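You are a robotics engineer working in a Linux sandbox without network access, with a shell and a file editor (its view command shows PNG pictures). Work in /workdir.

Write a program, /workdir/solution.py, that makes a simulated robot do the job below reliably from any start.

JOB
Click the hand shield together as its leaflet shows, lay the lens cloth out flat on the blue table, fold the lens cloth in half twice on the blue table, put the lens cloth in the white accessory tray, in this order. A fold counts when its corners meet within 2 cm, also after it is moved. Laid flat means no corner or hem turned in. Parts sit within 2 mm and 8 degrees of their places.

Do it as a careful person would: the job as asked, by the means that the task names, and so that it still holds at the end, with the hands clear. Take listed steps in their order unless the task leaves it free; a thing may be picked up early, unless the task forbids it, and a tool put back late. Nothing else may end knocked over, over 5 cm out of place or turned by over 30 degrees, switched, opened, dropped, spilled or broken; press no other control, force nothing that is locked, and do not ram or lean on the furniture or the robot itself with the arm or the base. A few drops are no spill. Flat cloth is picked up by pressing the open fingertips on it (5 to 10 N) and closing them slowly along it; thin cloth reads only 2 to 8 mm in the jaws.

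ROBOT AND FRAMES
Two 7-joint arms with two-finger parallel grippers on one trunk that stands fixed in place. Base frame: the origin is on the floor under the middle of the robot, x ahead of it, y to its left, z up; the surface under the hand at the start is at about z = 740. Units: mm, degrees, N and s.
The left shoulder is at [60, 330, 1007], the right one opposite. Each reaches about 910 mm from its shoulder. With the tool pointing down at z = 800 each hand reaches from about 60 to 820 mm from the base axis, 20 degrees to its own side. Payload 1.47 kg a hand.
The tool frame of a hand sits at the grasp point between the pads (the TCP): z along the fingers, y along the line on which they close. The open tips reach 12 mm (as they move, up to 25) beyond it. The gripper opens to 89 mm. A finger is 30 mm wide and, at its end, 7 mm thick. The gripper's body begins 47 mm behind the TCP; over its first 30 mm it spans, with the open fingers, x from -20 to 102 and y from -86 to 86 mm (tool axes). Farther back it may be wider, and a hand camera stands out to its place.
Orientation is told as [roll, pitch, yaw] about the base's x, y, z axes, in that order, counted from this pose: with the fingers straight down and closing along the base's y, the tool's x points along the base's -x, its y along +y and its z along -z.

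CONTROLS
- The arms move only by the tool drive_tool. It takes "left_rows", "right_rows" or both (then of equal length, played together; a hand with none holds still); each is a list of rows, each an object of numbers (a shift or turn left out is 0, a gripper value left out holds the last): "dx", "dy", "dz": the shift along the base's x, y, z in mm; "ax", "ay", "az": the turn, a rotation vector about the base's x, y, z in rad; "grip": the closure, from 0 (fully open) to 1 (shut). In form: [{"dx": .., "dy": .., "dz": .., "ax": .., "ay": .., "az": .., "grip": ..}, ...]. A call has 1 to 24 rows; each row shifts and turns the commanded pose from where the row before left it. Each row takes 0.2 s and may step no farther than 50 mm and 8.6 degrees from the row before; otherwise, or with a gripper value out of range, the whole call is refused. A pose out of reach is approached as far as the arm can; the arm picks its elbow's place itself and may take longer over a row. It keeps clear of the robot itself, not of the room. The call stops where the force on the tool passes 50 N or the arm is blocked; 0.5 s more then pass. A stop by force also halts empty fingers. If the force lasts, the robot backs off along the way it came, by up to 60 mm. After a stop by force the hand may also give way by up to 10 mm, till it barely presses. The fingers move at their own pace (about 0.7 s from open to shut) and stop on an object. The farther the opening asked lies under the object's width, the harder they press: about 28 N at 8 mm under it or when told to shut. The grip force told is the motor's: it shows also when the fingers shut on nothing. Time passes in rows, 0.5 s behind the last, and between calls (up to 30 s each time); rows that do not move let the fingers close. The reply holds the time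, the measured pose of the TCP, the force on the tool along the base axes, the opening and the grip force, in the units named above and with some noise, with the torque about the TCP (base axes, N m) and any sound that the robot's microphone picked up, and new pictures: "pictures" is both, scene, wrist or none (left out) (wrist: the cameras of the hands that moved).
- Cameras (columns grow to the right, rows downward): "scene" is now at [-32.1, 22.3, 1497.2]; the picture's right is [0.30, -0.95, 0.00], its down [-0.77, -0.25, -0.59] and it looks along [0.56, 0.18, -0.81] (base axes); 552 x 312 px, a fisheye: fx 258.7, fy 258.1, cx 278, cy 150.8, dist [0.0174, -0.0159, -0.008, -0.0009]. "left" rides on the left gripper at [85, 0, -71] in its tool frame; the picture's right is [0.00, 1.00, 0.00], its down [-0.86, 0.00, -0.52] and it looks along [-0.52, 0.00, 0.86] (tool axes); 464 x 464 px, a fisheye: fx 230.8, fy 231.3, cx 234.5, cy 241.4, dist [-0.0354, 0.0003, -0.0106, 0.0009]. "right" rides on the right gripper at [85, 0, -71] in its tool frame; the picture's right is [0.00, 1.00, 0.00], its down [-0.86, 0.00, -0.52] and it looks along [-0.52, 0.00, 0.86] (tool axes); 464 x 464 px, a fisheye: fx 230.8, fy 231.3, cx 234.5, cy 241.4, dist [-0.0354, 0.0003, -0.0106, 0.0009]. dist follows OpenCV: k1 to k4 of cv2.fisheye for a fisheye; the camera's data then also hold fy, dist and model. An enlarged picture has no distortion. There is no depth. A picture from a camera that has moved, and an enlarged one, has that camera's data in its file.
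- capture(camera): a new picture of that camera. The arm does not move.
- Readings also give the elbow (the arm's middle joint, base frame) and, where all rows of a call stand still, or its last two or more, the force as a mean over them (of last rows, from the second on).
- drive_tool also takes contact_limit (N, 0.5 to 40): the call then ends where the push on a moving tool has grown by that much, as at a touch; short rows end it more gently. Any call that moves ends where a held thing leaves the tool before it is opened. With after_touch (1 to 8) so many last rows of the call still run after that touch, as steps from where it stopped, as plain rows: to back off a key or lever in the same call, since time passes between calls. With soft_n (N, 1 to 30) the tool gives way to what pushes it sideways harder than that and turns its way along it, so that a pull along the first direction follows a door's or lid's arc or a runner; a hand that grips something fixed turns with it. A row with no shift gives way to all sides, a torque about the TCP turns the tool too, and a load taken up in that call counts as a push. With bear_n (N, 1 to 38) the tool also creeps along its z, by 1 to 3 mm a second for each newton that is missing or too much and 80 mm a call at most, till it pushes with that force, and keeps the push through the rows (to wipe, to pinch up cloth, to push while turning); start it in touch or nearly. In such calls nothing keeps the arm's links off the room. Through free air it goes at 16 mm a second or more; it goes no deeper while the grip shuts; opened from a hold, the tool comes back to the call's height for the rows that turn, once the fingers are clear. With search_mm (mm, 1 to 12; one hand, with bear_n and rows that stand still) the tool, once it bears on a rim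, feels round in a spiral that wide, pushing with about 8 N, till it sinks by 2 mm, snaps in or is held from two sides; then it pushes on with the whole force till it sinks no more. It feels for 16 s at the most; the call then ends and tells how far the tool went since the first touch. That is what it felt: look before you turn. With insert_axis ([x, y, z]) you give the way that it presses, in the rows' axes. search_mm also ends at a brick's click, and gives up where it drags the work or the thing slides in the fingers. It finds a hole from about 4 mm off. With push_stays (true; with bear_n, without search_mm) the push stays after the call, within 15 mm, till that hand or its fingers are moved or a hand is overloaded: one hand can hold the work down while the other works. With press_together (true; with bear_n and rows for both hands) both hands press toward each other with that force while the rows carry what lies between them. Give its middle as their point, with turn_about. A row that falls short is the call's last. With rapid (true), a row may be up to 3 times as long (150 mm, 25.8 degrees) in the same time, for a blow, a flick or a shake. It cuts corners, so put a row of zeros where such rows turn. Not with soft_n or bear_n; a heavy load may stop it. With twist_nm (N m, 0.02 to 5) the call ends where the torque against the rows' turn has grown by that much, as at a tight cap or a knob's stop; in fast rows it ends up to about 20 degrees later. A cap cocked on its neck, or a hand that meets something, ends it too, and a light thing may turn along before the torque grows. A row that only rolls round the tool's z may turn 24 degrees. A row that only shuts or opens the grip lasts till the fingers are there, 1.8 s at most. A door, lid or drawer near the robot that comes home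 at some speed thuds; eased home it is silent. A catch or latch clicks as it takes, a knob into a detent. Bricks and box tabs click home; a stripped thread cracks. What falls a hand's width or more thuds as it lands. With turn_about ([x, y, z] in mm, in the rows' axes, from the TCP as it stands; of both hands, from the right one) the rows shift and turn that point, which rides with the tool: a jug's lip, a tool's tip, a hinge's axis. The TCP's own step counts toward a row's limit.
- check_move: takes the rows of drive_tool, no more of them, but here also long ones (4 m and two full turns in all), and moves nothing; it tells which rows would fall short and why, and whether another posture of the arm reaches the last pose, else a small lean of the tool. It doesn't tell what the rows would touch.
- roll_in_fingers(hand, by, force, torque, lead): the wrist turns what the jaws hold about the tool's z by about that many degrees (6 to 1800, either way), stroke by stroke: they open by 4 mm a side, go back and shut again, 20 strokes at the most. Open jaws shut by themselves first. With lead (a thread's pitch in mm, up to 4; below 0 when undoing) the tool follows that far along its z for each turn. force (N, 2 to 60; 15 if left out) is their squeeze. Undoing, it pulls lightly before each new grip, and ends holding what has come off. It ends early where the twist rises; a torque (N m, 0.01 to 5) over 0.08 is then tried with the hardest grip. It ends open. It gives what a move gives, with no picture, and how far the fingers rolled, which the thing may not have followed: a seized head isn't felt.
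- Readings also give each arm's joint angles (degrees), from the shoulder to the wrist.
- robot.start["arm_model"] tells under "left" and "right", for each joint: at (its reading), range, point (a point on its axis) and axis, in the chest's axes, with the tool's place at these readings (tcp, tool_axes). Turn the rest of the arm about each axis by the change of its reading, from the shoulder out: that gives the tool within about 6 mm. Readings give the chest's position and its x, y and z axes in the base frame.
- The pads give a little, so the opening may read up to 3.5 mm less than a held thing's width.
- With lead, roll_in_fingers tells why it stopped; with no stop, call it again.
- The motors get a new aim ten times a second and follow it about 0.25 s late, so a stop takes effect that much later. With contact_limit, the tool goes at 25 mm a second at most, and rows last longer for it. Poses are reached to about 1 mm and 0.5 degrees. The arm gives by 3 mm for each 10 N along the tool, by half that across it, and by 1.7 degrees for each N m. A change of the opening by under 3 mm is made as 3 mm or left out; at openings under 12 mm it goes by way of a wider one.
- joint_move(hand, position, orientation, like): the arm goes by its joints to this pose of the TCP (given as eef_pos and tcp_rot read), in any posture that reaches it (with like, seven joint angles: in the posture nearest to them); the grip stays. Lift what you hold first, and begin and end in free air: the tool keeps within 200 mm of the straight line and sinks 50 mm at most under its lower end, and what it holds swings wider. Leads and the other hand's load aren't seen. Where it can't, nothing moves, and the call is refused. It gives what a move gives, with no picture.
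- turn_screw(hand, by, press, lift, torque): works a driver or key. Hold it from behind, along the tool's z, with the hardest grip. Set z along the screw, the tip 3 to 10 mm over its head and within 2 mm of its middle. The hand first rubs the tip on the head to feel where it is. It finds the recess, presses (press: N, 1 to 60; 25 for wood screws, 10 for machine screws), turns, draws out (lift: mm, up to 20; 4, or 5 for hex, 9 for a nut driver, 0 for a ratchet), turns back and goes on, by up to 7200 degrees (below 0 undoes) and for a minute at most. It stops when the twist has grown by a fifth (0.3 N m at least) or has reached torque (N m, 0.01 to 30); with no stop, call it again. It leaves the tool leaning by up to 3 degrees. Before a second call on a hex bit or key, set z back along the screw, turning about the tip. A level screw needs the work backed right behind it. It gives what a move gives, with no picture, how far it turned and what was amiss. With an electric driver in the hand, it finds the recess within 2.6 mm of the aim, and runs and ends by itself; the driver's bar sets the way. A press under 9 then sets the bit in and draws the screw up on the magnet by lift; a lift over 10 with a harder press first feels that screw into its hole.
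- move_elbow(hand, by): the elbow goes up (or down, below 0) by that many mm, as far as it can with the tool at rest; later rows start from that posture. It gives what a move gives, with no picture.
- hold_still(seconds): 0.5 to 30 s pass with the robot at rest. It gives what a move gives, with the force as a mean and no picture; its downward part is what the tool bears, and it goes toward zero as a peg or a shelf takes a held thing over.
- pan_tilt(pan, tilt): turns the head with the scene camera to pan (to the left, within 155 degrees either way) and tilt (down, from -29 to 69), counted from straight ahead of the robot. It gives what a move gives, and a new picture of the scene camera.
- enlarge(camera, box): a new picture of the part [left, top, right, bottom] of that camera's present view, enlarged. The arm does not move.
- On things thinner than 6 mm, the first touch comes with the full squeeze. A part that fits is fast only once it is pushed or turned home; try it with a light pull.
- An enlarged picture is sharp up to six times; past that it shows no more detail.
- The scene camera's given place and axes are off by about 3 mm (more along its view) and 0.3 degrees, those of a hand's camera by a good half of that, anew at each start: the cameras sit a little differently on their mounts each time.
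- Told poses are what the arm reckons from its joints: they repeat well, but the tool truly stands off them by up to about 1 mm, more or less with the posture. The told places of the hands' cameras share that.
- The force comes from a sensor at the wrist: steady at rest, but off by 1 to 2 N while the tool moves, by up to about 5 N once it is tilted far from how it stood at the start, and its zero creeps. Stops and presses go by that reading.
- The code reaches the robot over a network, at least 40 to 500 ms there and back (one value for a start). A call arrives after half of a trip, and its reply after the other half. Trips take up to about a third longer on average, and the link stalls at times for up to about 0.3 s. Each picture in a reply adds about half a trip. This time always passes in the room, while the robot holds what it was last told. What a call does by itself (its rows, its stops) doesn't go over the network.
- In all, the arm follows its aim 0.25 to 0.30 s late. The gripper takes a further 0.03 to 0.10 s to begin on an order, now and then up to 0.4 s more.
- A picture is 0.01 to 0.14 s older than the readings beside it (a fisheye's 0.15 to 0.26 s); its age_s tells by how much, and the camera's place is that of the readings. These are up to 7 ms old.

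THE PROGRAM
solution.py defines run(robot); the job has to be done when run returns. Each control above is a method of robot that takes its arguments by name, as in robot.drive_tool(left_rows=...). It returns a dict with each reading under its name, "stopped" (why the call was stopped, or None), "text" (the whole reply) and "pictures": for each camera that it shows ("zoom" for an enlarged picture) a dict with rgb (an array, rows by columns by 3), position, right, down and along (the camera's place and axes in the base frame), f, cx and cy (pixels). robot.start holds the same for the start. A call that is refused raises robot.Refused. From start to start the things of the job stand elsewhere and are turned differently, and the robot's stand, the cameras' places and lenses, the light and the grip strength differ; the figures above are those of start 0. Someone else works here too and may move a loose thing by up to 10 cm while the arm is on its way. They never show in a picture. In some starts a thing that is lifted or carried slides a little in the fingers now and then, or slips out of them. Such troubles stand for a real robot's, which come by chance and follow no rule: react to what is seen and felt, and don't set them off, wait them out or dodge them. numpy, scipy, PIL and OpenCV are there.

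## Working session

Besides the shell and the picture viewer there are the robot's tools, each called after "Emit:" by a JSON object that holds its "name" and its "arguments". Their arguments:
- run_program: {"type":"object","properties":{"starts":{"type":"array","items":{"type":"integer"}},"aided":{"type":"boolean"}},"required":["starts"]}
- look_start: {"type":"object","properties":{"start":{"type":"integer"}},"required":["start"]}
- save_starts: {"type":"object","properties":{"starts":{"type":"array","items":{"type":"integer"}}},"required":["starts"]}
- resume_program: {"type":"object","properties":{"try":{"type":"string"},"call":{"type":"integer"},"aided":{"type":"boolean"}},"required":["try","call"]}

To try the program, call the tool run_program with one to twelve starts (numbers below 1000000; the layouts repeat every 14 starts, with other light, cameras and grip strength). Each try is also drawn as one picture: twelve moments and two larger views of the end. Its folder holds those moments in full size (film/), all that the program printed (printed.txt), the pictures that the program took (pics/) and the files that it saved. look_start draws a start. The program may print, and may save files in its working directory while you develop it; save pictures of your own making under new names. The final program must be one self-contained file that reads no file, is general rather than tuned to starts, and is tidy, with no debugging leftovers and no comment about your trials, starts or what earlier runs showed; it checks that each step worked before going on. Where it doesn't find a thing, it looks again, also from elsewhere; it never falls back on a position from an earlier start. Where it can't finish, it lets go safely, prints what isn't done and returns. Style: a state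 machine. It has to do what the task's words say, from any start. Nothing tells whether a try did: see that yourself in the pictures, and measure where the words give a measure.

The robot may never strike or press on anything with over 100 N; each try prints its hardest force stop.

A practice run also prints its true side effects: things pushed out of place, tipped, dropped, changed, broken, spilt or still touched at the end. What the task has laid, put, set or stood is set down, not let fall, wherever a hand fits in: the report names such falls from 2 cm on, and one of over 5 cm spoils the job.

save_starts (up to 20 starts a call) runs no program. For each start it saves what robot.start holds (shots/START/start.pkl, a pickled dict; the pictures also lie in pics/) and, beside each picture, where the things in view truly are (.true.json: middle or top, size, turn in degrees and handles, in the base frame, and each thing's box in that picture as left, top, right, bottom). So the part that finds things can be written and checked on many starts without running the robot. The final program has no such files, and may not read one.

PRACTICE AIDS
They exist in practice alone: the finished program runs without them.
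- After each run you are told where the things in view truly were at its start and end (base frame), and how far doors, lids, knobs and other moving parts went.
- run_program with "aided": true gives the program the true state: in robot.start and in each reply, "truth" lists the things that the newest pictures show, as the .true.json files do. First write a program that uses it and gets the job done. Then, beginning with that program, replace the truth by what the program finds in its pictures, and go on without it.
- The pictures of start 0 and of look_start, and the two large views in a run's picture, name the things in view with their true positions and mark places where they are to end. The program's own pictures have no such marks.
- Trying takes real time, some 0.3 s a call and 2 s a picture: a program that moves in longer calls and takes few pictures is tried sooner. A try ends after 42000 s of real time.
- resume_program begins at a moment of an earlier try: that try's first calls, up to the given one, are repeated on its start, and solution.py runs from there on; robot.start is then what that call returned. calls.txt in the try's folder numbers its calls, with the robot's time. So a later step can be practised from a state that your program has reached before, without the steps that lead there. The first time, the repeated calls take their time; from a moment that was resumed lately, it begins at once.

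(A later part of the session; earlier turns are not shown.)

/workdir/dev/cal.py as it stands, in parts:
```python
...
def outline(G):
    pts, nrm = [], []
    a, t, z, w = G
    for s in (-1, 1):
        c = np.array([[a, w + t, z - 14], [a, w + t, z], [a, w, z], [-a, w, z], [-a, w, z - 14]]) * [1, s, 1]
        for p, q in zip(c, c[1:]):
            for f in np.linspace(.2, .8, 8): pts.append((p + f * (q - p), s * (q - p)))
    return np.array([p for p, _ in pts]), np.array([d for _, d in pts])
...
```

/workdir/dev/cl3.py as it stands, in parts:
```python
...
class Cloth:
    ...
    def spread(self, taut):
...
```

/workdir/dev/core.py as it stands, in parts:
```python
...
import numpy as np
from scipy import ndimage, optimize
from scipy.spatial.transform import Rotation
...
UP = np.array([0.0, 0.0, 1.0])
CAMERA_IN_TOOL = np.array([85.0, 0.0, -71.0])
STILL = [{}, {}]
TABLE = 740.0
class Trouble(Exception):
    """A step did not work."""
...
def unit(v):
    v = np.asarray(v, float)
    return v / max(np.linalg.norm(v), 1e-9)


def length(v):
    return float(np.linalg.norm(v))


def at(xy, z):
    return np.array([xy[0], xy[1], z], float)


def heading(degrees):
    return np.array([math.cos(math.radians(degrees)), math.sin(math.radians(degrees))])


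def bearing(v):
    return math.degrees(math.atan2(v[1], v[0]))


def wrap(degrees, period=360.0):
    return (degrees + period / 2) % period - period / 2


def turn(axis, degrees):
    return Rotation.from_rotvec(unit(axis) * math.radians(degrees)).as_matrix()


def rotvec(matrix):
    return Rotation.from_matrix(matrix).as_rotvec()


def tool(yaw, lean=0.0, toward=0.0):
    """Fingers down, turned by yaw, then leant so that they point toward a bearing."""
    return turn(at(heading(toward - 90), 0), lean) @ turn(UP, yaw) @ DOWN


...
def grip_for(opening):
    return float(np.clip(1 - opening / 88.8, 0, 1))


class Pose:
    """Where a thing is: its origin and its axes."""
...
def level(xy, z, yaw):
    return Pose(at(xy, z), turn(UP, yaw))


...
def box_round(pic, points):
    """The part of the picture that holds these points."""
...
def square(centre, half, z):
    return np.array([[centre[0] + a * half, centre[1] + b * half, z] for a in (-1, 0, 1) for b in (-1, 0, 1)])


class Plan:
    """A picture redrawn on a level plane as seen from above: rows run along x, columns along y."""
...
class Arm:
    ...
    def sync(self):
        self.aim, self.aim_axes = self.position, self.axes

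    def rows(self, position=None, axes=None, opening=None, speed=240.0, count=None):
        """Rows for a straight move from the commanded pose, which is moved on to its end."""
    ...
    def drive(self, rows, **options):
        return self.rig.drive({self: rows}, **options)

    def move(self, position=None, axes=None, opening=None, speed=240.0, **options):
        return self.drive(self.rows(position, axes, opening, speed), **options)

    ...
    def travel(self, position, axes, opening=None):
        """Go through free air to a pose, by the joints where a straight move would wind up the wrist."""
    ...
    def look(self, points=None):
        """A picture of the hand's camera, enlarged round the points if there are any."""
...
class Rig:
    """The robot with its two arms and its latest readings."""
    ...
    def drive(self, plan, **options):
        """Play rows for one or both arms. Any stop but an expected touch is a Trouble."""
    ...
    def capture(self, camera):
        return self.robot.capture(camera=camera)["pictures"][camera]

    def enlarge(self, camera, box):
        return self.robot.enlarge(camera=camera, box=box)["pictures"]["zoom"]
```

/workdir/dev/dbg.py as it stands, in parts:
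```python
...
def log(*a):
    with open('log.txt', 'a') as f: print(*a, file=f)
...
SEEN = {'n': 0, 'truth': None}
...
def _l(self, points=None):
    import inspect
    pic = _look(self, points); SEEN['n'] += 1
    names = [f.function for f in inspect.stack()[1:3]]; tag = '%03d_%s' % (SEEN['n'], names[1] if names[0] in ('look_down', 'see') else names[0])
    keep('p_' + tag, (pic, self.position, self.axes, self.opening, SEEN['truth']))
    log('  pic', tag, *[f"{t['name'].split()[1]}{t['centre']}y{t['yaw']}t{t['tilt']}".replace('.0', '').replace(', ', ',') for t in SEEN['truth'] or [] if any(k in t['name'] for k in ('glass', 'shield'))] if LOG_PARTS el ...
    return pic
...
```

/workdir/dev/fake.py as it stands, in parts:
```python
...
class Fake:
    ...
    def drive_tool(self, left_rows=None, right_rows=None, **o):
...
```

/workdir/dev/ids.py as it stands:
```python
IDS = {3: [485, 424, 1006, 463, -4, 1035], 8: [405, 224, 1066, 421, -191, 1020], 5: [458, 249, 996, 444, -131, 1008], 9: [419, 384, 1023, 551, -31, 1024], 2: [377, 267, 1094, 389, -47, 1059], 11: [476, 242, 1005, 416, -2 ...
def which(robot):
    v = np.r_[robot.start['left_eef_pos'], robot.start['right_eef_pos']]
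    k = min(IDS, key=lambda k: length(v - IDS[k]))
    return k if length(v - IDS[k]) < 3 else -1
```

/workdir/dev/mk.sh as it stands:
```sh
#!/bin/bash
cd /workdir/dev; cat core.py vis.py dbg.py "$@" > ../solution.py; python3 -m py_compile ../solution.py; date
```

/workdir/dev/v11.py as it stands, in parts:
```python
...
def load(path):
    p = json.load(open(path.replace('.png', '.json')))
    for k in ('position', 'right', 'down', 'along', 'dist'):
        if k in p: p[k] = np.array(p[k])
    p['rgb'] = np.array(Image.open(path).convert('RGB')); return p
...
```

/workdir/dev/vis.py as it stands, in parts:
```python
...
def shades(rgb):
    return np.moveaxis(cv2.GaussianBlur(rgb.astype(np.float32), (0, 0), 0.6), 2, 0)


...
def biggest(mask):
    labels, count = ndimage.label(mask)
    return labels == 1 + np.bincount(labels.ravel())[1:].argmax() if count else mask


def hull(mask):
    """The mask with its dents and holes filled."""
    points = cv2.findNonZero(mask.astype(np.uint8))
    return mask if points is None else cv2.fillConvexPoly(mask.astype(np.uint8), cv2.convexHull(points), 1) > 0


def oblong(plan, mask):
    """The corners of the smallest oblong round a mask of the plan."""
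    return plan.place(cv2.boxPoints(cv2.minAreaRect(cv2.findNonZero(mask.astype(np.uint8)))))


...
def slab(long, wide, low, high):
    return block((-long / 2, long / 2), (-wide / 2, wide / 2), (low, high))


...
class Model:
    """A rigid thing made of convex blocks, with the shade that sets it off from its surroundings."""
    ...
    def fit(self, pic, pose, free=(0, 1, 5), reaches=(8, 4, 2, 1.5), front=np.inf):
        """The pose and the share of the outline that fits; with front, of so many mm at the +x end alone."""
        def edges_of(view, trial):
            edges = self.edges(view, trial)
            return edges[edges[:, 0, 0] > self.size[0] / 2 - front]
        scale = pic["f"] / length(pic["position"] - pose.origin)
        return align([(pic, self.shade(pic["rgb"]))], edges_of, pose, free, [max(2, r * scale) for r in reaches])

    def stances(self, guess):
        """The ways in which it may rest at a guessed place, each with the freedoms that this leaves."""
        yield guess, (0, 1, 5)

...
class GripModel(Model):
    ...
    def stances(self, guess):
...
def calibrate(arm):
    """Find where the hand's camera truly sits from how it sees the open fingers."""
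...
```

View /workdir/pics/m.png

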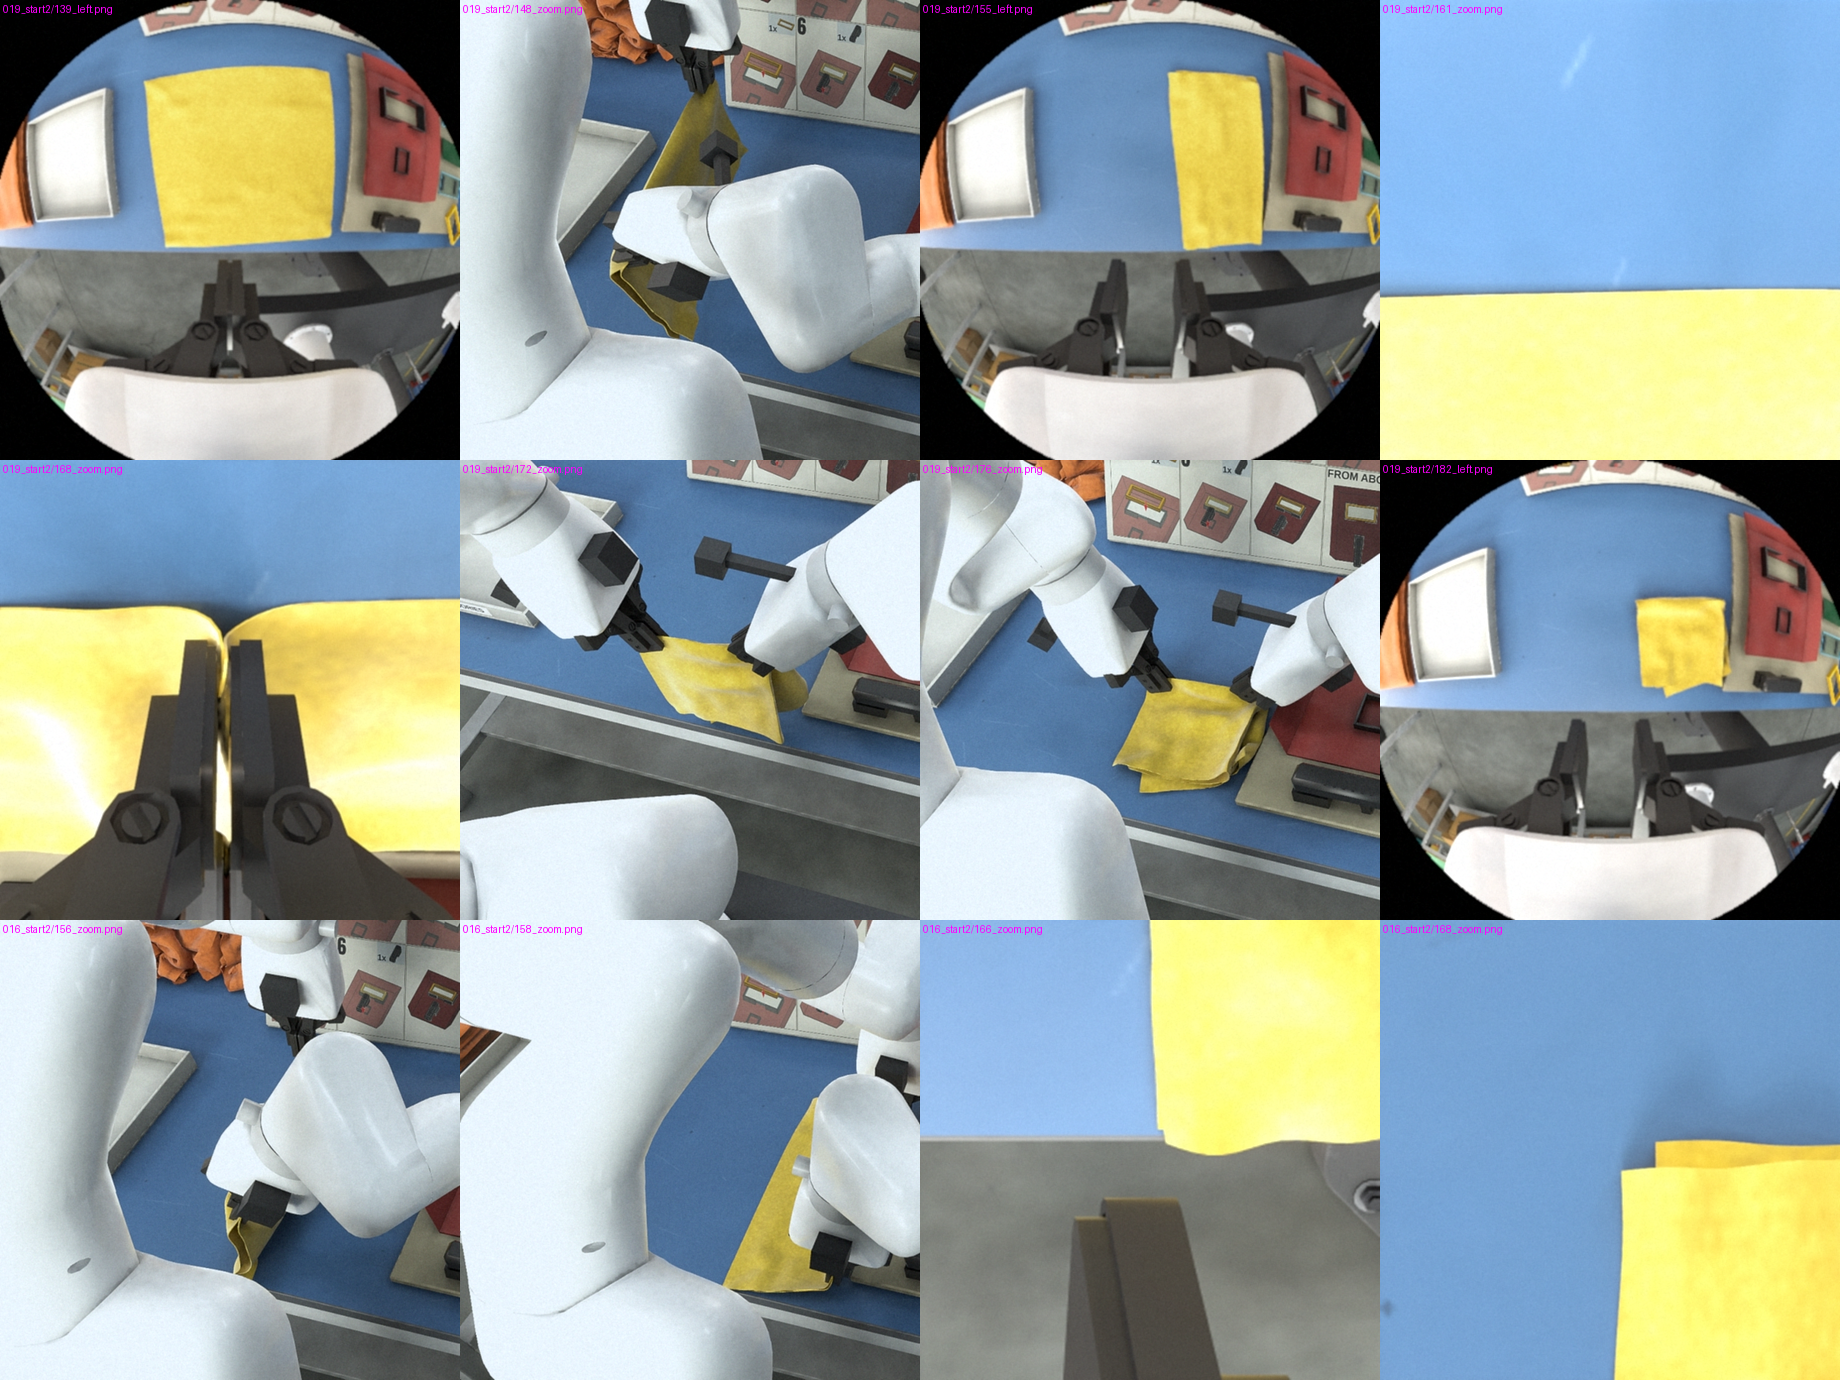

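```bash
cd /workdir/dev; sed -n 1,150p asm.py; tail -5 ../runs/013_start2/calls.txt; sed -n 105,114p ../runs/013_start2/calls.txt | cut -c1-200
```

```text
# ---------------------------------------------------------------- the hand shield

FLIP = np.diag([1.0, -1.0, -1.0])
BOARD = TABLE + 10
SHELL_FLOOR = BOARD + 3
CLEARANCE = BOARD + 48
HOVER = 5.0


class Part:
    """A part of the shield: the height at which it waits, how it lies in the fingers and where it goes."""

    def __init__(self, model, mount, rest, seat, depth, ahead=0.0, play=(1.9, 3.0), snaps=False):
        self.model, self.mount, self.rest, self.play, self.snaps = model, mount, rest, play, snaps
        self.width = model.size[1] - 0.3
        self.seat = Pose([-ahead, 0, seat])
        self.hold = Pose([-ahead, 0, depth], FLIP)
        self.rim = mount.size[2] + 0.2 - seat


PARTS = (Part(CLEAR, HOLDER, BOARD + 8, 5.5, 20.5),
         Part(FILTER, HOLDER, BOARD + 8, 8.5, 20.5),
         Part(CLEAR, HOLDER, BOARD + 8, 11.5, 20.5),
         Part(RETAINER, HOLDER, BOARD, 15, 27.8, play=(2.8, 4.0), snaps=True),
         Part(GRIP, SOCKET, BOARD, 0, 47, ahead=35, play=(8.0, 8.0), snaps=True))


def raised(pose, by):
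    return Pose(pose.origin + by * UP, pose.axes)


def is_green(pic, pose):
    r, g, b = np.median(colours(pic, square(pose.origin, 12, pose.origin[2])), axis=1)
    return g > 1.25 * max(r, b)


def handy(arm, hands, bias=0.0):
    """Of several poses of the tool, the one for which the wrist turns least."""
    return min(hands, key=lambda hand: abs(wrap(hand.yaw - bearing(hand.origin - arm.model.shoulder) - bias)))


class Shield:
    """Finding the shield's parts and putting them in."""

    def __init__(self, rig):
        self.rig, self.todo = rig, list(PARTS)
        self.middle = self.spot_shell()
        self.arm, self.helper = (rig.left, rig.right) if self.middle[1] > 110 else (rig.right, rig.left)
        self.mounts, self.overview, self.emptied, self.surveys = {}, None, [], 0
        self.found = self.held = None
        self.homes, self.tare, self.fast = {}, 0.0, False

    @property
    def part(self):
        return self.todo[0]

    @property
    def place(self):
        """Where the present part belongs."""
        return self.mounts[self.part.mount] @ self.part.seat

    @property
    def rest(self):
        """The height at which the present part waits, as this arm reckons heights."""
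        return self.part.rest + self.mounts[HOLDER].origin[2] - SHELL_FLOOR

    @property
    def holding(self):
        return self.held is not None and self.arm.holds(self.part.width)

    def spot_shell(self):
        """The middle of the red shell, as the head sees it."""
        for pan in (None, 15, -15, 40):
            if pan is not None:
                for arm in self.rig.arms:
                    arm.park()
                self.rig.robot.pan_tilt(pan=pan, tilt=54)
            plan = Plan(self.rig.capture("scene"), (600, 100), (300, 550), BOARD + 15, 4.0)
            shell = biggest(ndimage.binary_opening(red(plan.rgb) & plan.seen, iterations=2))
            if shell.sum() * plan.step ** 2 > 38000:
                return np.array([plan.x[shell].mean(), plan.y[shell].mean()])
        raise Trouble("the shield's shell is not in sight")

    def survey(self):
        """Look over the board from high up, each time from another place, and find the holder and the socket."""
        offset = ((-50, -85), (-90, -20), (-60, -170), (-130, -90))[self.surveys % 4]
        self.surveys += 1
        axes = tool(180, 8, 0)
        self.arm.travel(at(self.middle + offset, TABLE + 370) - axes @ CAMERA_IN_TOOL, axes, 70)
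        self.overview, self.emptied = self.arm.look(), []
        plan = Plan(self.overview, self.middle, 280, SHELL_FLOOR + SHELL.size[2], 2.0)
        shell = biggest(ndimage.binary_opening(red(plan.rgb), iterations=2))
        if shell.sum() * plan.step ** 2 < 25000:
            self.middle = self.spot_shell()
            raise Trouble("the shield's shell is not where it was")
        corners = oblong(plan, shell)
        self.middle = corners.mean(0)
        yaw = bearing(max(np.diff(corners[:3], axis=0), key=length))
        floor = self.mounts[HOLDER].origin[2] if self.mounts else SHELL_FLOOR
        options = []
        for ahead in (yaw, yaw + 180):
            pose, _ = SHELL.fit(self.overview, level(self.middle, floor, ahead), reaches=(12, 6, 4, 3), front=245)
            options.append({HOLDER: pose.nudged([46, 0, 0, 0, 0, -90 * self.arm.side]), SOCKET: pose.nudged([-54, 0, 0, 0, 0, 0])})
        self.mounts = max(options, key=lambda mounts: sum(model.fit(self.overview, pose, (0, 1), (6, 4, 3))[1]
                                                          for model, pose in mounts.items()))

    def look_down(self, target, yaw):
        """A picture from 160 mm straight over a point, with the camera toward a bearing."""
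        axes = tool(yaw + 180)
        self.arm.travel(target + 160 * UP - axes @ CAMERA_IN_TOOL, axes)
        return self.arm.look()

    def move_mounts(self, model, pose):
        change = pose @ self.mounts[model].inverse()
        self.mounts = {key: change @ mount for key, mount in self.mounts.items()}

    def measure(self, model):
        """Measure the holder or the socket from above, if enough of its rim shows: the picture and that share."""
        guess = self.mounts[model]
        pic = self.look_down(guess(model.size * UP), guess.yaw)
        pose, rim = model.fit(pic, guess, (0, 1, 5) if self.part.snaps else (0, 1, 2, 5))
        if rim > 0.8 and abs(pose.origin[2] - SHELL_FLOOR) < 6:
            self.move_mounts(model, pose)
        return pic, rim

    def candidates(self):
        """Where the overview may show the present part. The first glass may lie on the holder, and then comes first."""
        part, model = self.part, self.part.model
        plan = Plan(self.overview, self.middle + [-40, -70], 340, self.rest + model.size[2], 2.0)
        allowed = plan.x > self.middle[0] - 330
        for place in self.emptied:
            allowed &= np.hypot(plan.x - place[0], plan.y - place[1]) > 25
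        ranked = []
        for guess in model.guesses(plan, allowed, 4):
            pose, share = model.locate(self.overview, guess)
            mistaken = part in PARTS[:3] and is_green(self.overview, pose) != (model is FILTER)
            if share > 0.6 and (not mistaken or length(pose.origin - self.place.origin) < 45):
                middle = on_plane(self.overview, project(self.overview, pose(model.size * UP / 2)), self.rest + model.size[2] / 2)
                distance = length(middle - self.place.origin) * {PARTS[0]: 1, PARTS[2]: -1}.get(part, 0)
                ranked.append((distance / 1500 - share, Pose(pose.origin + middle - pose(model.size * UP / 2), pose.axes)))
        return [pose for _, pose in sorted(ranked, key=lambda item: item[0])]

    def find(self):
        """Look at the candidates from nearby, and measure the one that is the part."""
        part, model = self.part, self.part.model
        if part.mount is SOCKET:
            self.measure(SOCKET)
        for pose in self.candidates():
            centre = pose(model.size * UP / 2)
            hand = self.grasp(level(centre, self.rest, pose.yaw) if model is not GRIP else pose)
142 239.6 s drive_tool
143 240.6 s drive_tool
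144 242.2 s drive_tool
145 243.6 s drive_tool
146 243.7 s enlarge
105 178.8 s drive_tool
106 180.2 s drive_tool
107 181.0 s drive_tool
108 183.1 s drive_tool
109 184.7 s drive_tool
110 184.8 s capture
111 188.5 s drive_tool
112 190.5 s drive_tool
113 191.5 s drive_tool
114 193.7 s drive_tool
```

```bash
cd /workdir/dev; cat > cloth0.py <<'E'
# ---------------------------------------------------------------- seeing the cloth

SIDE = 293.0


def yellow(rgb):
    r, g, b = shades(rgb)
    return (g - b > 0.16 * g + 4) & (g > 0.7 * r) & (r > 0.95 * g) & ((g - b > 0.36 * g) | (r > 245))


def across(way):
    """A quarter turn to the right."""
    return np.array([way[1], -way[0]])


class Shape:
    """The cloth's outline in a plan."""

    def __init__(self, plan, zone=True):
        self.plan = plan
        r, g, b = shades(plan.rgb)
        sure = biggest(ndimage.binary_opening(yellow(plan.rgb) & plan.seen & zone, iterations=2))
        pale = (r - b > 4) & (g > 0.7 * r) & plan.seen & zone
        self.mask = ndimage.binary_fill_holes(ndimage.binary_dilation(sure, iterations=int(6 / plan.step), mask=pale | sure))
        self.area = self.mask.sum() * plan.step ** 2
        if self.area < 200:
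            raise Trouble("the cloth is not in view")
        contours = cv2.findContours(self.mask.astype(np.uint8), cv2.RETR_EXTERNAL, cv2.CHAIN_APPROX_NONE)[0]
        self.outline = plan.place(max(contours, key=len)[:, 0])
        self.middle = self.centre_of(self.mask)

    def centre_of(self, mask):
        return np.array([self.plan.x[mask].mean(), self.plan.y[mask].mean()])

    def within(self, point, radius):
        return self.mask & (np.hypot(self.plan.x - point[0], self.plan.y - point[1]) < radius)

    def extreme(self, way, near=(0, 0), radius=np.inf):
        """The point of the outline that lies farthest along a way."""
        distance = np.linalg.norm(self.outline - near, axis=1)
        points = self.outline[distance <= max(radius, distance.min() + 10)]
        return points[np.argmax(points @ way)]

    def inward(self, tip):
        return unit(self.centre_of(self.within(tip, 45)) - tip)

    def angle(self, tip, radius=30):
        """How wide the outline's corner at this point is, in degrees."""
        return 360 * self.within(tip, radius).sum() * self.plan.step ** 2 / (math.pi * radius ** 2)

    def gap(self, point):
        """How far a point lies outside the cloth."""
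        return max(0.0, -cv2.pointPolygonTest(self.outline.astype(np.float32), tuple(map(float, point)), True))

    def hem(self, point, outward):
        """Where the outline crosses the line through a point."""
        offsets = self.outline - point
        near = (np.abs(offsets @ across(outward)) < 16) & (np.abs(offsets @ outward) < 28)
        if not near.any():
            raise Trouble("the hem is not where it was")
        return point + outward * np.median(offsets[near] @ outward)

    def rectangle(self):
        """The corners of the rectangle on which the sides lie: near right, near left, far left, far right."""
        slant = wrap(cv2.minAreaRect(self.outline.astype(np.float32))[2], 90)
        for _ in range(3):
            axes = np.array([heading(slant), heading(slant + 90)])
            local = (self.outline - self.middle) @ axes.T
            ends, turns, weights = np.zeros((2, 2)), [], []
            for k, j in np.ndindex(2, 2):
                along, out = local[:, 1 - k], local[:, k]
                side = (np.abs(along) < 0.7 * np.abs(along).max()) & ((2 * j - 1) * out > 0.5 * ((2 * j - 1) * out).max())
                if side.sum() < 10:
                    raise Trouble("the cloth has no four sides")
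                ends[k, j] = np.median(out[side])
                turns.append(np.polyfit(along[side], out[side], 1)[0] * (2 * k - 1))
                weights.append(float(side.sum()) ** 2)
            slant += math.degrees(np.average(turns, weights=weights))
        return np.array([self.middle + [ends[0, i], ends[1, j]] @ axes for i, j in ((0, 0), (0, 1), (1, 1), (1, 0))])

    def misfit(self, corners):
        """How far the cloth stays short of a rectangle's corners and sides, and how far it sticks out of it."""
        sides = [self.gap(a + s * (b - a)) for a, b in zip(corners, np.roll(corners, 1, 0)) for s in np.linspace(0.15, 0.85, 12)]
        out = -min(cv2.pointPolygonTest(corners.astype(np.float32), tuple(map(float, p)), True) for p in self.outline[::3])
        return max(self.gap(corner) for corner in corners), max(sides), out

    def foothold(self, target, opening, yaw, lean, allowed):
        """The place nearest to the target at which the low edges of both fingertips stand on the cloth."""
        plan = self.plan
        reach = int((opening / 2 + 16) / plan.step)
        grid = np.moveaxis(np.mgrid[-reach:reach + 1, -reach:reach + 1], 0, 2) * plan.step
        ahead, aside = grid @ heading(yaw - 180) * np.sign(lean), grid @ heading(yaw + 90)
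        good = self.mask & allowed
        for finger in (aside - opening / 2, -aside - opening / 2):
            sole = ((ahead >= -2) & (ahead <= 6) & (finger >= -2) & (finger <= 7)).astype(np.float32)
            good &= cv2.filter2D(self.mask.astype(np.float32), -1, sole / sole.sum(), borderType=cv2.BORDER_CONSTANT) >= 0.92
        if not good.any():
            raise Trouble("the fingertips find no room on the cloth")
        cell = np.unravel_index(np.argmin(np.where(good, np.hypot(plan.x - target[0], plan.y - target[1]), np.inf)), good.shape)
        return np.array([plan.x[cell], plan.y[cell]])


# ---------------------------------------------------------------- handling cloth

TIP = 25.0
WRIST_REACH = 622.0


def stance(tip, yaw, lean=0.0, toward=0.0):
    """How a hand stands: the middle of its fingertips, its yaw, and its lean as a vector."""
    return np.r_[tip, yaw, lean * heading(toward)]


def shifted(place, dx=0.0, dy=0.0, dz=0.0):
    return place + [dx, dy, dz, 0, 0, 0]


def axes_at(place):
    return tool(place[3], length(place[4:]), bearing(place[4:]))


def azimuth(arm, point):
    return bearing(np.asarray(point[:2]) - arm.model.shoulder[:2])


def wrist_distance(arm, tip, along):
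    flange = tip - 272 * along - arm.model.shoulder
    return length(flange - 76 * unit(flange - along * (flange @ along)))


def pose_at(arm, place):
    """The tool's position and axes for a stance, leant outward as far as the reach asks for."""
    best = None
    for extra in range(70):
        axes = axes_at(place + np.r_[0, 0, 0, 0, extra * heading(azimuth(arm, place))])
        distance = wrist_distance(arm, place[:3], axes[:, 2])
        if best is None or distance < best[0] - 0.3:
            best = distance, axes
        if distance <= WRIST_REACH:
            break
    return place[:3] - TIP * best[1][:, 2], best[1]


def tip_of(arm):
    return arm.aim + TIP * arm.aim_axes[:, 2]


def stance_of(arm, yaw=230.0):
    """The commanded stance, with its yaw told within half a turn of this one."""
    along = arm.aim_axes[:, 2]
    lean, toward = math.degrees(math.acos(min(1, -along[2]))), bearing(along)
    upright = turn(at(heading(toward - 90), 0), -lean) @ arm.aim_axes[:, 0]
    return stance(tip_of(arm), yaw + wrap(bearing(upright) + 180 - yaw), lean, toward)


def footing(arm, contact, yaw, lean):
    """The stance in which the low edge of the fingertips stands on the contact. A positive lean raises the camera."""
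    def leant(by):
        return stance(at(contact, TABLE) + 14 * np.sign(by) * tool(yaw, by, yaw - 180)[:, 0], yaw, by, yaw - 180)

    while 0 < lean < 48 and wrist_distance(arm, leant(lean)[:3], axes_at(leant(lean))[:, 2]) > WRIST_REACH - 1:
        lean += 1
    return leant(lean)


def follow(paths, speed=220.0, opening=None, **options):
    """Take each hand through its stances, the hands in step."""
    plan = {arm: [] for arm in paths}
    last = {arm: stance_of(arm, path[0][3]) for arm, path in paths.items()}
    for goals in zip(*paths.values()):
        legs = {arm: goal - last[arm] for arm, goal in zip(paths, goals)}
        count = max(math.ceil(max(length(leg[:3]) / (0.2 * speed), length(leg[3:]) / 7.8, 1)) for leg in legs.values())
        for share in np.arange(1, count + 1) / count:
            poses = {arm: pose_at(arm, last[arm] + share * leg) for arm, leg in legs.items()}
            parts = max(math.ceil(max(length(position - arm.aim) / 49.5, length(rotvec(axes @ arm.aim_axes.T)) / 0.148, 1))
                        for arm, (position, axes) in poses.items())
            for arm, pose in poses.items():
                plan[arm] += arm.rows(*pose, opening, count=parts)
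        last = dict(zip(paths, goals))
    return next(iter(paths)).rig.drive(plan, **options)


def poised(place, opening, height=4.0):
    """The stance that holds the opened fingertips so high over their place; they shorten as they open."""
    short = TIP - np.interp(opening, [0, 28, 51, 63, 75, 88], [24.7, 25.2, 22.9, 20.6, 17.6, 12.6])
    return shifted(place, *(short * axes_at(place)[:, 2] + height * UP))


def press(arms, force, rows=3 * [{}]):
    """Bear down on the table while the rows play."""
    arms[0].rig.drive({arm: rows for arm in arms}, bear_n=force, insert_axis=[0, 0, -1])


def gather(arms):
    """Press the open fingertips on the cloth, close them along it and lift a little: the hands that have got nothing."""
    press(arms, 8)
    arms[0].rig.drive({arm: [{"grip": 1.0}, {}] for arm in arms})
    arms[0].rig.drive({arm: arm.rows(arm.aim + 12 * UP, count=2) for arm in arms})
    for arm in arms:
        arm.sync()
    return [arm for arm in arms if arm.opening < 1.2]


def pinch(places, opening):
    follow({arm: [poised(place, opening, 28), poised(place, opening)] for arm, place in places.items()}, opening=opening)
    return gather(list(places))


def let_go(arms, opening=26.0):
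    """Open a little, draw the fingers off along themselves and rise."""
    arms[0].rig.drive({arm: arm.rows(opening=opening) + [{}] + arm.rows(arm.aim - 30 * arm.aim_axes[:, 2], speed=80)
                       + arm.rows(arm.aim + 40 * UP) for arm in arms})


def see(arm, point, half):
    """The cloth round a point, as this hand's camera shows it."""
    arm.drive([{}])
    pic = arm.look(square(point, half, TABLE) if half < 80 else None)
    return Shape(Plan(pic, point, half + 10, TABLE + 2, 0.5 if half < 80 else 1.0))


def look_over(arm, point, height):
    """Hold the hand's camera high over a point."""
    for lean in (6, 12, 20, 28, 36):
        axes = tool(180, lean, 0)
        position = at(point, TABLE + height) - axes @ CAMERA_IN_TOOL + [0.7 * height * math.tan(math.radians(8 - lean)), 0, 0]
        if wrist_distance(arm, position + TIP * axes[:, 2], axes[:, 2]) <= WRIST_REACH:
            break
    arm.travel(position, axes)
    return arm.look()


E
cat > tray.py <<'E'
# ---------------------------------------------------------------- the tray and the free part of the table

def unblue(rgb):
    r, _, b = shades(rgb)
    return np.minimum(r - b, 0)


def blue(rgb):
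    r, g, b = shades(rgb)
    return (b > 1.25 * r + 4) & (b > g)


def white(rgb):
    high, low = shades(rgb).max(0), shades(rgb).min(0)
    return (high - low < 0.17 * high) & (high > 90)


TRAY = Model("white tray", unblue, [slab(220, 220, 0, 30)])


class Zone:
    """The free part of the table, counted from its front edge and from the left edge of the board."""

    def __init__(self, origin):
        self.origin = np.array(origin, float)

    def __call__(self, u, v, height=None):
        return self.origin + [u, v] if height is None else at(self.origin + [u, v], TABLE + height)


class Tray:
    """The tray stands close to the cloth, so it is slid aside by its rim while the cloth is spread."""

    def __init__(self, rig, zone):
        self.arm, self.zone = rig.left, zone
        self.home = self.pose = None
        self.aside = level(zone(130, 512), TABLE, 0)

    def find(self):
        guess = self.zone(190, 440) if self.pose is None else self.pose.origin[:2]
        for offset in ((0, -40), (-40, 40), (20, -130)):
            pic = look_over(self.arm, guess + offset, 330)
            plan = Plan(pic, self.zone(230, 450), (228, 260), TABLE + 22, 2.0)
            mask = biggest(ndimage.binary_opening(white(plan.rgb) & plan.seen & ((plan.x < self.zone(375, 0)[0]) | (plan.y > self.zone(0, 330)[1])), iterations=1))
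            if hull(mask).sum() * plan.step ** 2 > 30000:
                corners = oblong(plan, mask)
                pose, share = TRAY.fit(pic, level(corners.mean(0), TABLE, wrap(bearing(corners[1] - corners[0]), 90)), reaches=(14, 7, 4, 3))
                if share > 0.6:
                    self.pose, self.home = pose, self.home or pose
                    return pic
        raise Trouble("the tray is not in sight")

    def stands_at(self, goal, within):
        return length(self.pose.origin - goal.origin) < within and abs(wrap(self.pose.yaw - goal.yaw, 90)) < 0.6 * within

    def slide_to(self, goal):
        arm = self.arm
        grasp, release = (Pose(pose([0, -107.5, 38]), tool(pose.yaw + 180)) for pose in (self.pose, goal))
        arm.travel(grasp.origin + 90 * UP, grasp.axes, 40)
        arm.drive(arm.rows(grasp.origin, speed=150) + arm.rows(opening=0))
        if arm.opening > 1.5:
            arm.move(release.origin, release.axes, speed=120)
            self.pose = goal
        arm.drive(arm.rows(opening=30) + arm.rows(arm.aim + 85 * UP))


E
cat > fold.py <<'E'
class Cloth:
    """Spreading the lens cloth, folding it and drawing it into the tray."""

    def __init__(self, rig, zone):
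        self.rig, self.zone, self.left, self.right = rig, zone, rig.left, rig.right
        self.shape = None

    @property
    def span(self):
        return length(tip_of(self.left) - tip_of(self.right))

    def check_hold(self, arms):
        if min(arm.opening for arm in arms) < 0.5:
            raise Trouble("the cloth has slipped from the fingers")

    def both(self, pairs, speed=220.0):
        """Take the right and the left hand through pairs of stances."""
        follow({self.right: [pair[0] for pair in pairs], self.left: [pair[1] for pair in pairs]}, speed)

    def clear_right(self):
        now = stance_of(self.right)
        if now[1] > self.zone(0, -200)[1] or now[2] < TABLE + 200:
            follow({self.right: [shifted(now, dy=-25, dz=max(0, TABLE + 115 - now[2])), stance(self.zone(10, -150, 150), now[3], 15, 90),
                                 stance(self.zone(10, -230, 250), 225)]})

    def survey(self):
        self.clear_right()
        plan = Plan(look_over(self.left, self.zone(170, 195), 350), self.zone(170, 195), 235, TABLE + 2)
        self.shape = Shape(plan, plan.y > self.zone(0, -25)[1])
        return self.shape

    def crease(self, right, way, span, height, leans):
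        """The stances of the two hands that hold a crease from this point of the zone along a bearing."""
        ends = self.zone(*right), self.zone(*right) + span * heading(way)
        return [stance(at(end, TABLE + height), way + 180, lean, 90) for end, lean in zip(ends, leans)]

    def fold_once(self):
        """Lift the cloth by both ends of its middle line, turn it, and lay the two halves down on each other."""
        right, left = self.right, self.left
        corners = self.shape.rectangle()
        a, b = (corners[0] + corners[3]) / 2, (corners[1] + corners[2]) / 2
        line = unit(b - a)
        places = {right: footing(right, a + 8 * line, bearing(line) + 180, 40), left: footing(left, b - 8 * line, bearing(line) + 180, -12)}
        follow({arm: [shifted(place, dz=110)] for arm, place in places.items()})
        if pinch(places, 42):
            raise Trouble("the fingers have not caught the cloth")
        held = stance_of(right), stance_of(left)
        span, start = length(held[1][:2] - held[0][:2]) - 1, held[0][:2] - self.zone.origin
        self.both([[shifted(place, dz=150) for place in held]]
                  + [self.crease(start + s * ([5, 205] - start), bearing(line) * (1 - s) + 8 * s, span, 165, (25 + 25 * s, 12 * s))
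                     for s in (0.2, 0.4, 0.6, 0.8, 1)], 150)
        self.check_hold(self.rig.arms)
        peek(self.rig, 'hang1', self.zone(150, 200))
        self.both([self.crease((5, 205), 8, span, 132, (50, 12)), self.crease((11, 152), 8, span, 106, (43, 18)),
                   self.crease((20, 72), 8, span, 30, (34, 26)), self.crease((24, 32), 8, span, 13, (32, 28))], 100)
        ct(self.rig, 'laid1')
        let_go(self.rig.arms)

    def bare_lower_hem(self, crease, hem):
        """Draw the upper layer back with the right hand until the left hand's camera sees the lower hem stay behind."""
        right, line, drawn = self.right, unit(hem - crease), 0.0
        hem = see(self.left, hem, 30).hem(hem, line)
        press([right], 3)
        for step in (14, 8, 6):
            press([right], 3, right.rows(right.aim - at(step * line, 0), speed=25))
            last, hem = hem, see(self.left, hem, 30).hem(hem, line)
            drawn += 0.65 * step - (last - hem) @ line
            log('drag', step, 'hem moved', (hem - last) @ line, 'bare', drawn)
            if drawn > 5:
                break
        return hem

    def fold_again(self):
        """The same with the strip. The fingers catch only the layer that they stand on, so the lower hem is laid bare."""
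        right, left = self.right, self.left
        corners = self.shape.rectangle()
        a, b = (corners[0] + corners[3]) / 2, (corners[1] + corners[2]) / 2
        line = unit(b - a)
        way = bearing(line)
        places = {right: footing(right, a + 26 * line, way + 180, 40), left: footing(left, b - 5 * line, way + 180, -12)}
        follow({right: [shifted(places[right], dz=110), poised(places[right], 44)],
                left: [shifted(places[left], dz=130), shifted(places[left], dz=45)]}, opening=44)
        hem = self.bare_lower_hem(a, b)
        follow({left: [poised(footing(left, hem - 4 * line, way + 180, -12), 44)]})
        see(left, hem, 30)
        if gather(self.rig.arms):
            raise Trouble("the fingers have not caught the cloth")
        log('GRIP', left.opening, right.opening); see(left, hem, 50); right.look()
        held = stance_of(right), stance_of(left)
        span, rise = length(held[1][:2] - held[0][:2]) + 1, held[0][2] - held[1][2]
        leans = length(held[0][4:]), -12

        def pair(place, toward, height):
            first, second = self.crease(place, toward, span, height, leans)
            return shifted(first, dz=rise), second

        start = held[0][:2] - self.zone.origin
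        self.both([pair(start, way, 140), pair((60, 52), 94, 165), pair((-38, 55), 90, 160)], 130)
        self.check_hold(self.rig.arms)
        peek(self.rig, 'hang2', self.zone(0, 120))
        self.both([pair((-38, 55), 90, 105), pair((20, 55), 90, 85), pair((130, 55), 90, 28), pair((178, 55), 90, 13)], 100)
        peek(self.rig, 'laid2', self.zone(100, 120), 60)
        let_go(self.rig.arms)

    def draw_into(self, tray):
        """Draw the folded cloth by its closed corner, which ties all layers, round to the tray and in along its diagonal."""
        left = self.left
        corners = self.shape.rectangle()
        way = bearing(corners[3] - corners[1])
        contact = corners[3] - 27 * heading(way)
        place = footing(left, contact, way + 180, -6)
        left.travel(*pose_at(left, shifted(place, dz=90)))
        if pinch({left: place}, 46):
            raise Trouble("the fingers have not caught the cloth")
        log('GRIP', left.opening); left.look()
        entry = tray.yaw + 135
        start, end = place[:2], tray.origin[:2] + 58 * heading(entry)
        knots = np.array([start, start + 95 * heading(way + 50), self.zone(305, 150), self.zone(305, 290), end - 250 * heading(entry), end])
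        points = interpolate.BSpline([0, 0, 0, 0, 0.35, 0.6, 1, 1, 1, 1], knots, 3)(np.linspace(0, 1, 33))
        path = []
        for before, point in zip(points, points[1:]):
            way += math.degrees(length(point - before) / 121 * math.sin(math.radians(bearing(point - before) - way)))
            path.append(stance(at(point, TABLE + np.interp(length(point - end), [0, 110, 190, 260, 330], [18, 36, 50, 50, 24])), way + 180, 6, way + 180))
        for part in (path[:11], path[11:21], path[21:]):
            follow({left: part}, 160)
            peek(self.rig, 'drag', part[-1][:2], 60)
        press([left], 3, [{}, {}, {"grip": grip_for(50)}, {}])
        left.move(left.aim + 80 * UP)


E
cat >> dbg.py <<'E'
def cloth_line(T):
    t = next((t for t in T or [] if t['name'] == 'lens cloth'), None)
    if not t: return ''
    k = np.array(t['own_corners']); k = (k - np.r_[SEEN.get('o', (0, 0)), 740]).round().astype(int)
    D = lambda i, j: length(k[i] - k[j])
    return 'cloth %s top %d open %.2f pairs %d %d | %d %d all %d' % (str(k.tolist()).replace(', ', ','), t['top_z'] - 740, t['lies_open'], D(0, 1), D(2, 3), D(1, 2), D(3, 0), max(D(i, j) for i in range(4) for j in range(i)))
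def ct(rig, tag):
    log('  ct', tag, cloth_line(rig.last.get('truth')))
def peek(rig, tag, xy, h=150):
    pic = SEEN.get('scene') or rig.capture('scene'); SEEN['scene'] = pic
    rig.enlarge('scene', box_round(pic, np.r_[square(xy, 180, TABLE), square(xy, 160, TABLE + h)])); log('  peek', tag, cloth_line(SEEN['truth']))
E
python3 - <<'E'
s=open('/workdir/dev/dbg.py').read()
s=s.replace("if LOG_PARTS else [])","if LOG_PARTS else [cloth_line(SEEN['truth'])])").replace("('look_down', 'see')","('look_down', 'see', 'look_over')")
open('/workdir/dev/dbg.py','w').write(s)
s=open('/workdir/dev/core.py').read()
s=s.replace("from scipy import ndimage, optimize","from scipy import interpolate, ndimage, optimize")
open('/workdir/dev/core.py','w').write(s)
E
cat > e20.py <<'E'
LOG_PARTS = False
def resumed(robot, k):
    base = pickle.load(open(f'/workdir/shots/{k}/start.pkl', 'rb')) if 'arm_model' not in robot.start else {}
    robot.start = {**base, **robot.start}
    if 'left_eef_pos' not in robot.start or base: robot.start.update(robot.drive_tool(left_rows=[{}]))
    return Rig(robot)
def run(robot):
    rig = resumed(robot, 2); L, R = rig.arms
    zone = Zone((320, 322.5)); SEEN['o'] = zone.origin
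    L.drive(L.rows(opening=88.8) + STILL); calibrate(L); R.lens = rig.capture('right'); log('eye', L.eye - CAMERA_IN_TOOL)
    cloth, tray = Cloth(rig, zone), Tray(rig, zone)
    def report():
        s = cloth.survey(); c = s.rectangle(); log('rect', np.round(c - zone.origin).tolist(), np.round(s.misfit(c), 1))
    report(); cloth.fold_once(); report(); cloth.fold_again(); report()
    tray.find(); tray.slide_to(tray.aside); tray.find()
    cloth.draw_into(tray.pose); tray.find(); see(L, tray.pose.origin[:2], 79)
E
./mk.sh cloth0.py tray.py fold.py e20.py; grep -n "arm_model" core_old.py ids.py e16.py | head; head -3 ../runs/020_start2/log.txt | cut -c1-300; sed -n '/^class Rig/,/def note/p' core_old.py
```

```text
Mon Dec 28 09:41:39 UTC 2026
core_old.py:208:        self.model = Kinematics(rig.arm_model[name], np.array(start["chest position"]), start["chest axes"])
core_old.py:285:        self.arm_model = robot.start.get("arm_model")
t185.6 l [421.2,517.4,1010.7] [0.1,6.3,-179.9] F[0.2,-0.2,0.2] T[0.03,0.03,0.03] w0.0/19.3 J[-7,-19,-19,129,-3,63,-24] r [330.0,92.9,1014.8] [-0.1,0.0,-134.9] F[-0.4,-0.1,0.1] T[0.0,-0.06,-0.01] w45.6/0.1 J[14,6,45,103,-4,72,15]  
t186.4  
   cloth flat [[611, 656, 746], [320, 635, 741], [341, 341, 741], [633, 360, 741]] 747.0 1.0
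class Rig:
    """The robot with its two arms and its latest readings."""

    def __init__(self, robot):
        self.robot, self.last = robot, robot.start
        self.arm_model = robot.start.get("arm_model")
        self.left, self.right = Arm(self, "left"), Arm(self, "right")
        self.lenses = dict(robot.start["pictures"])

    def note(self, reply):
```

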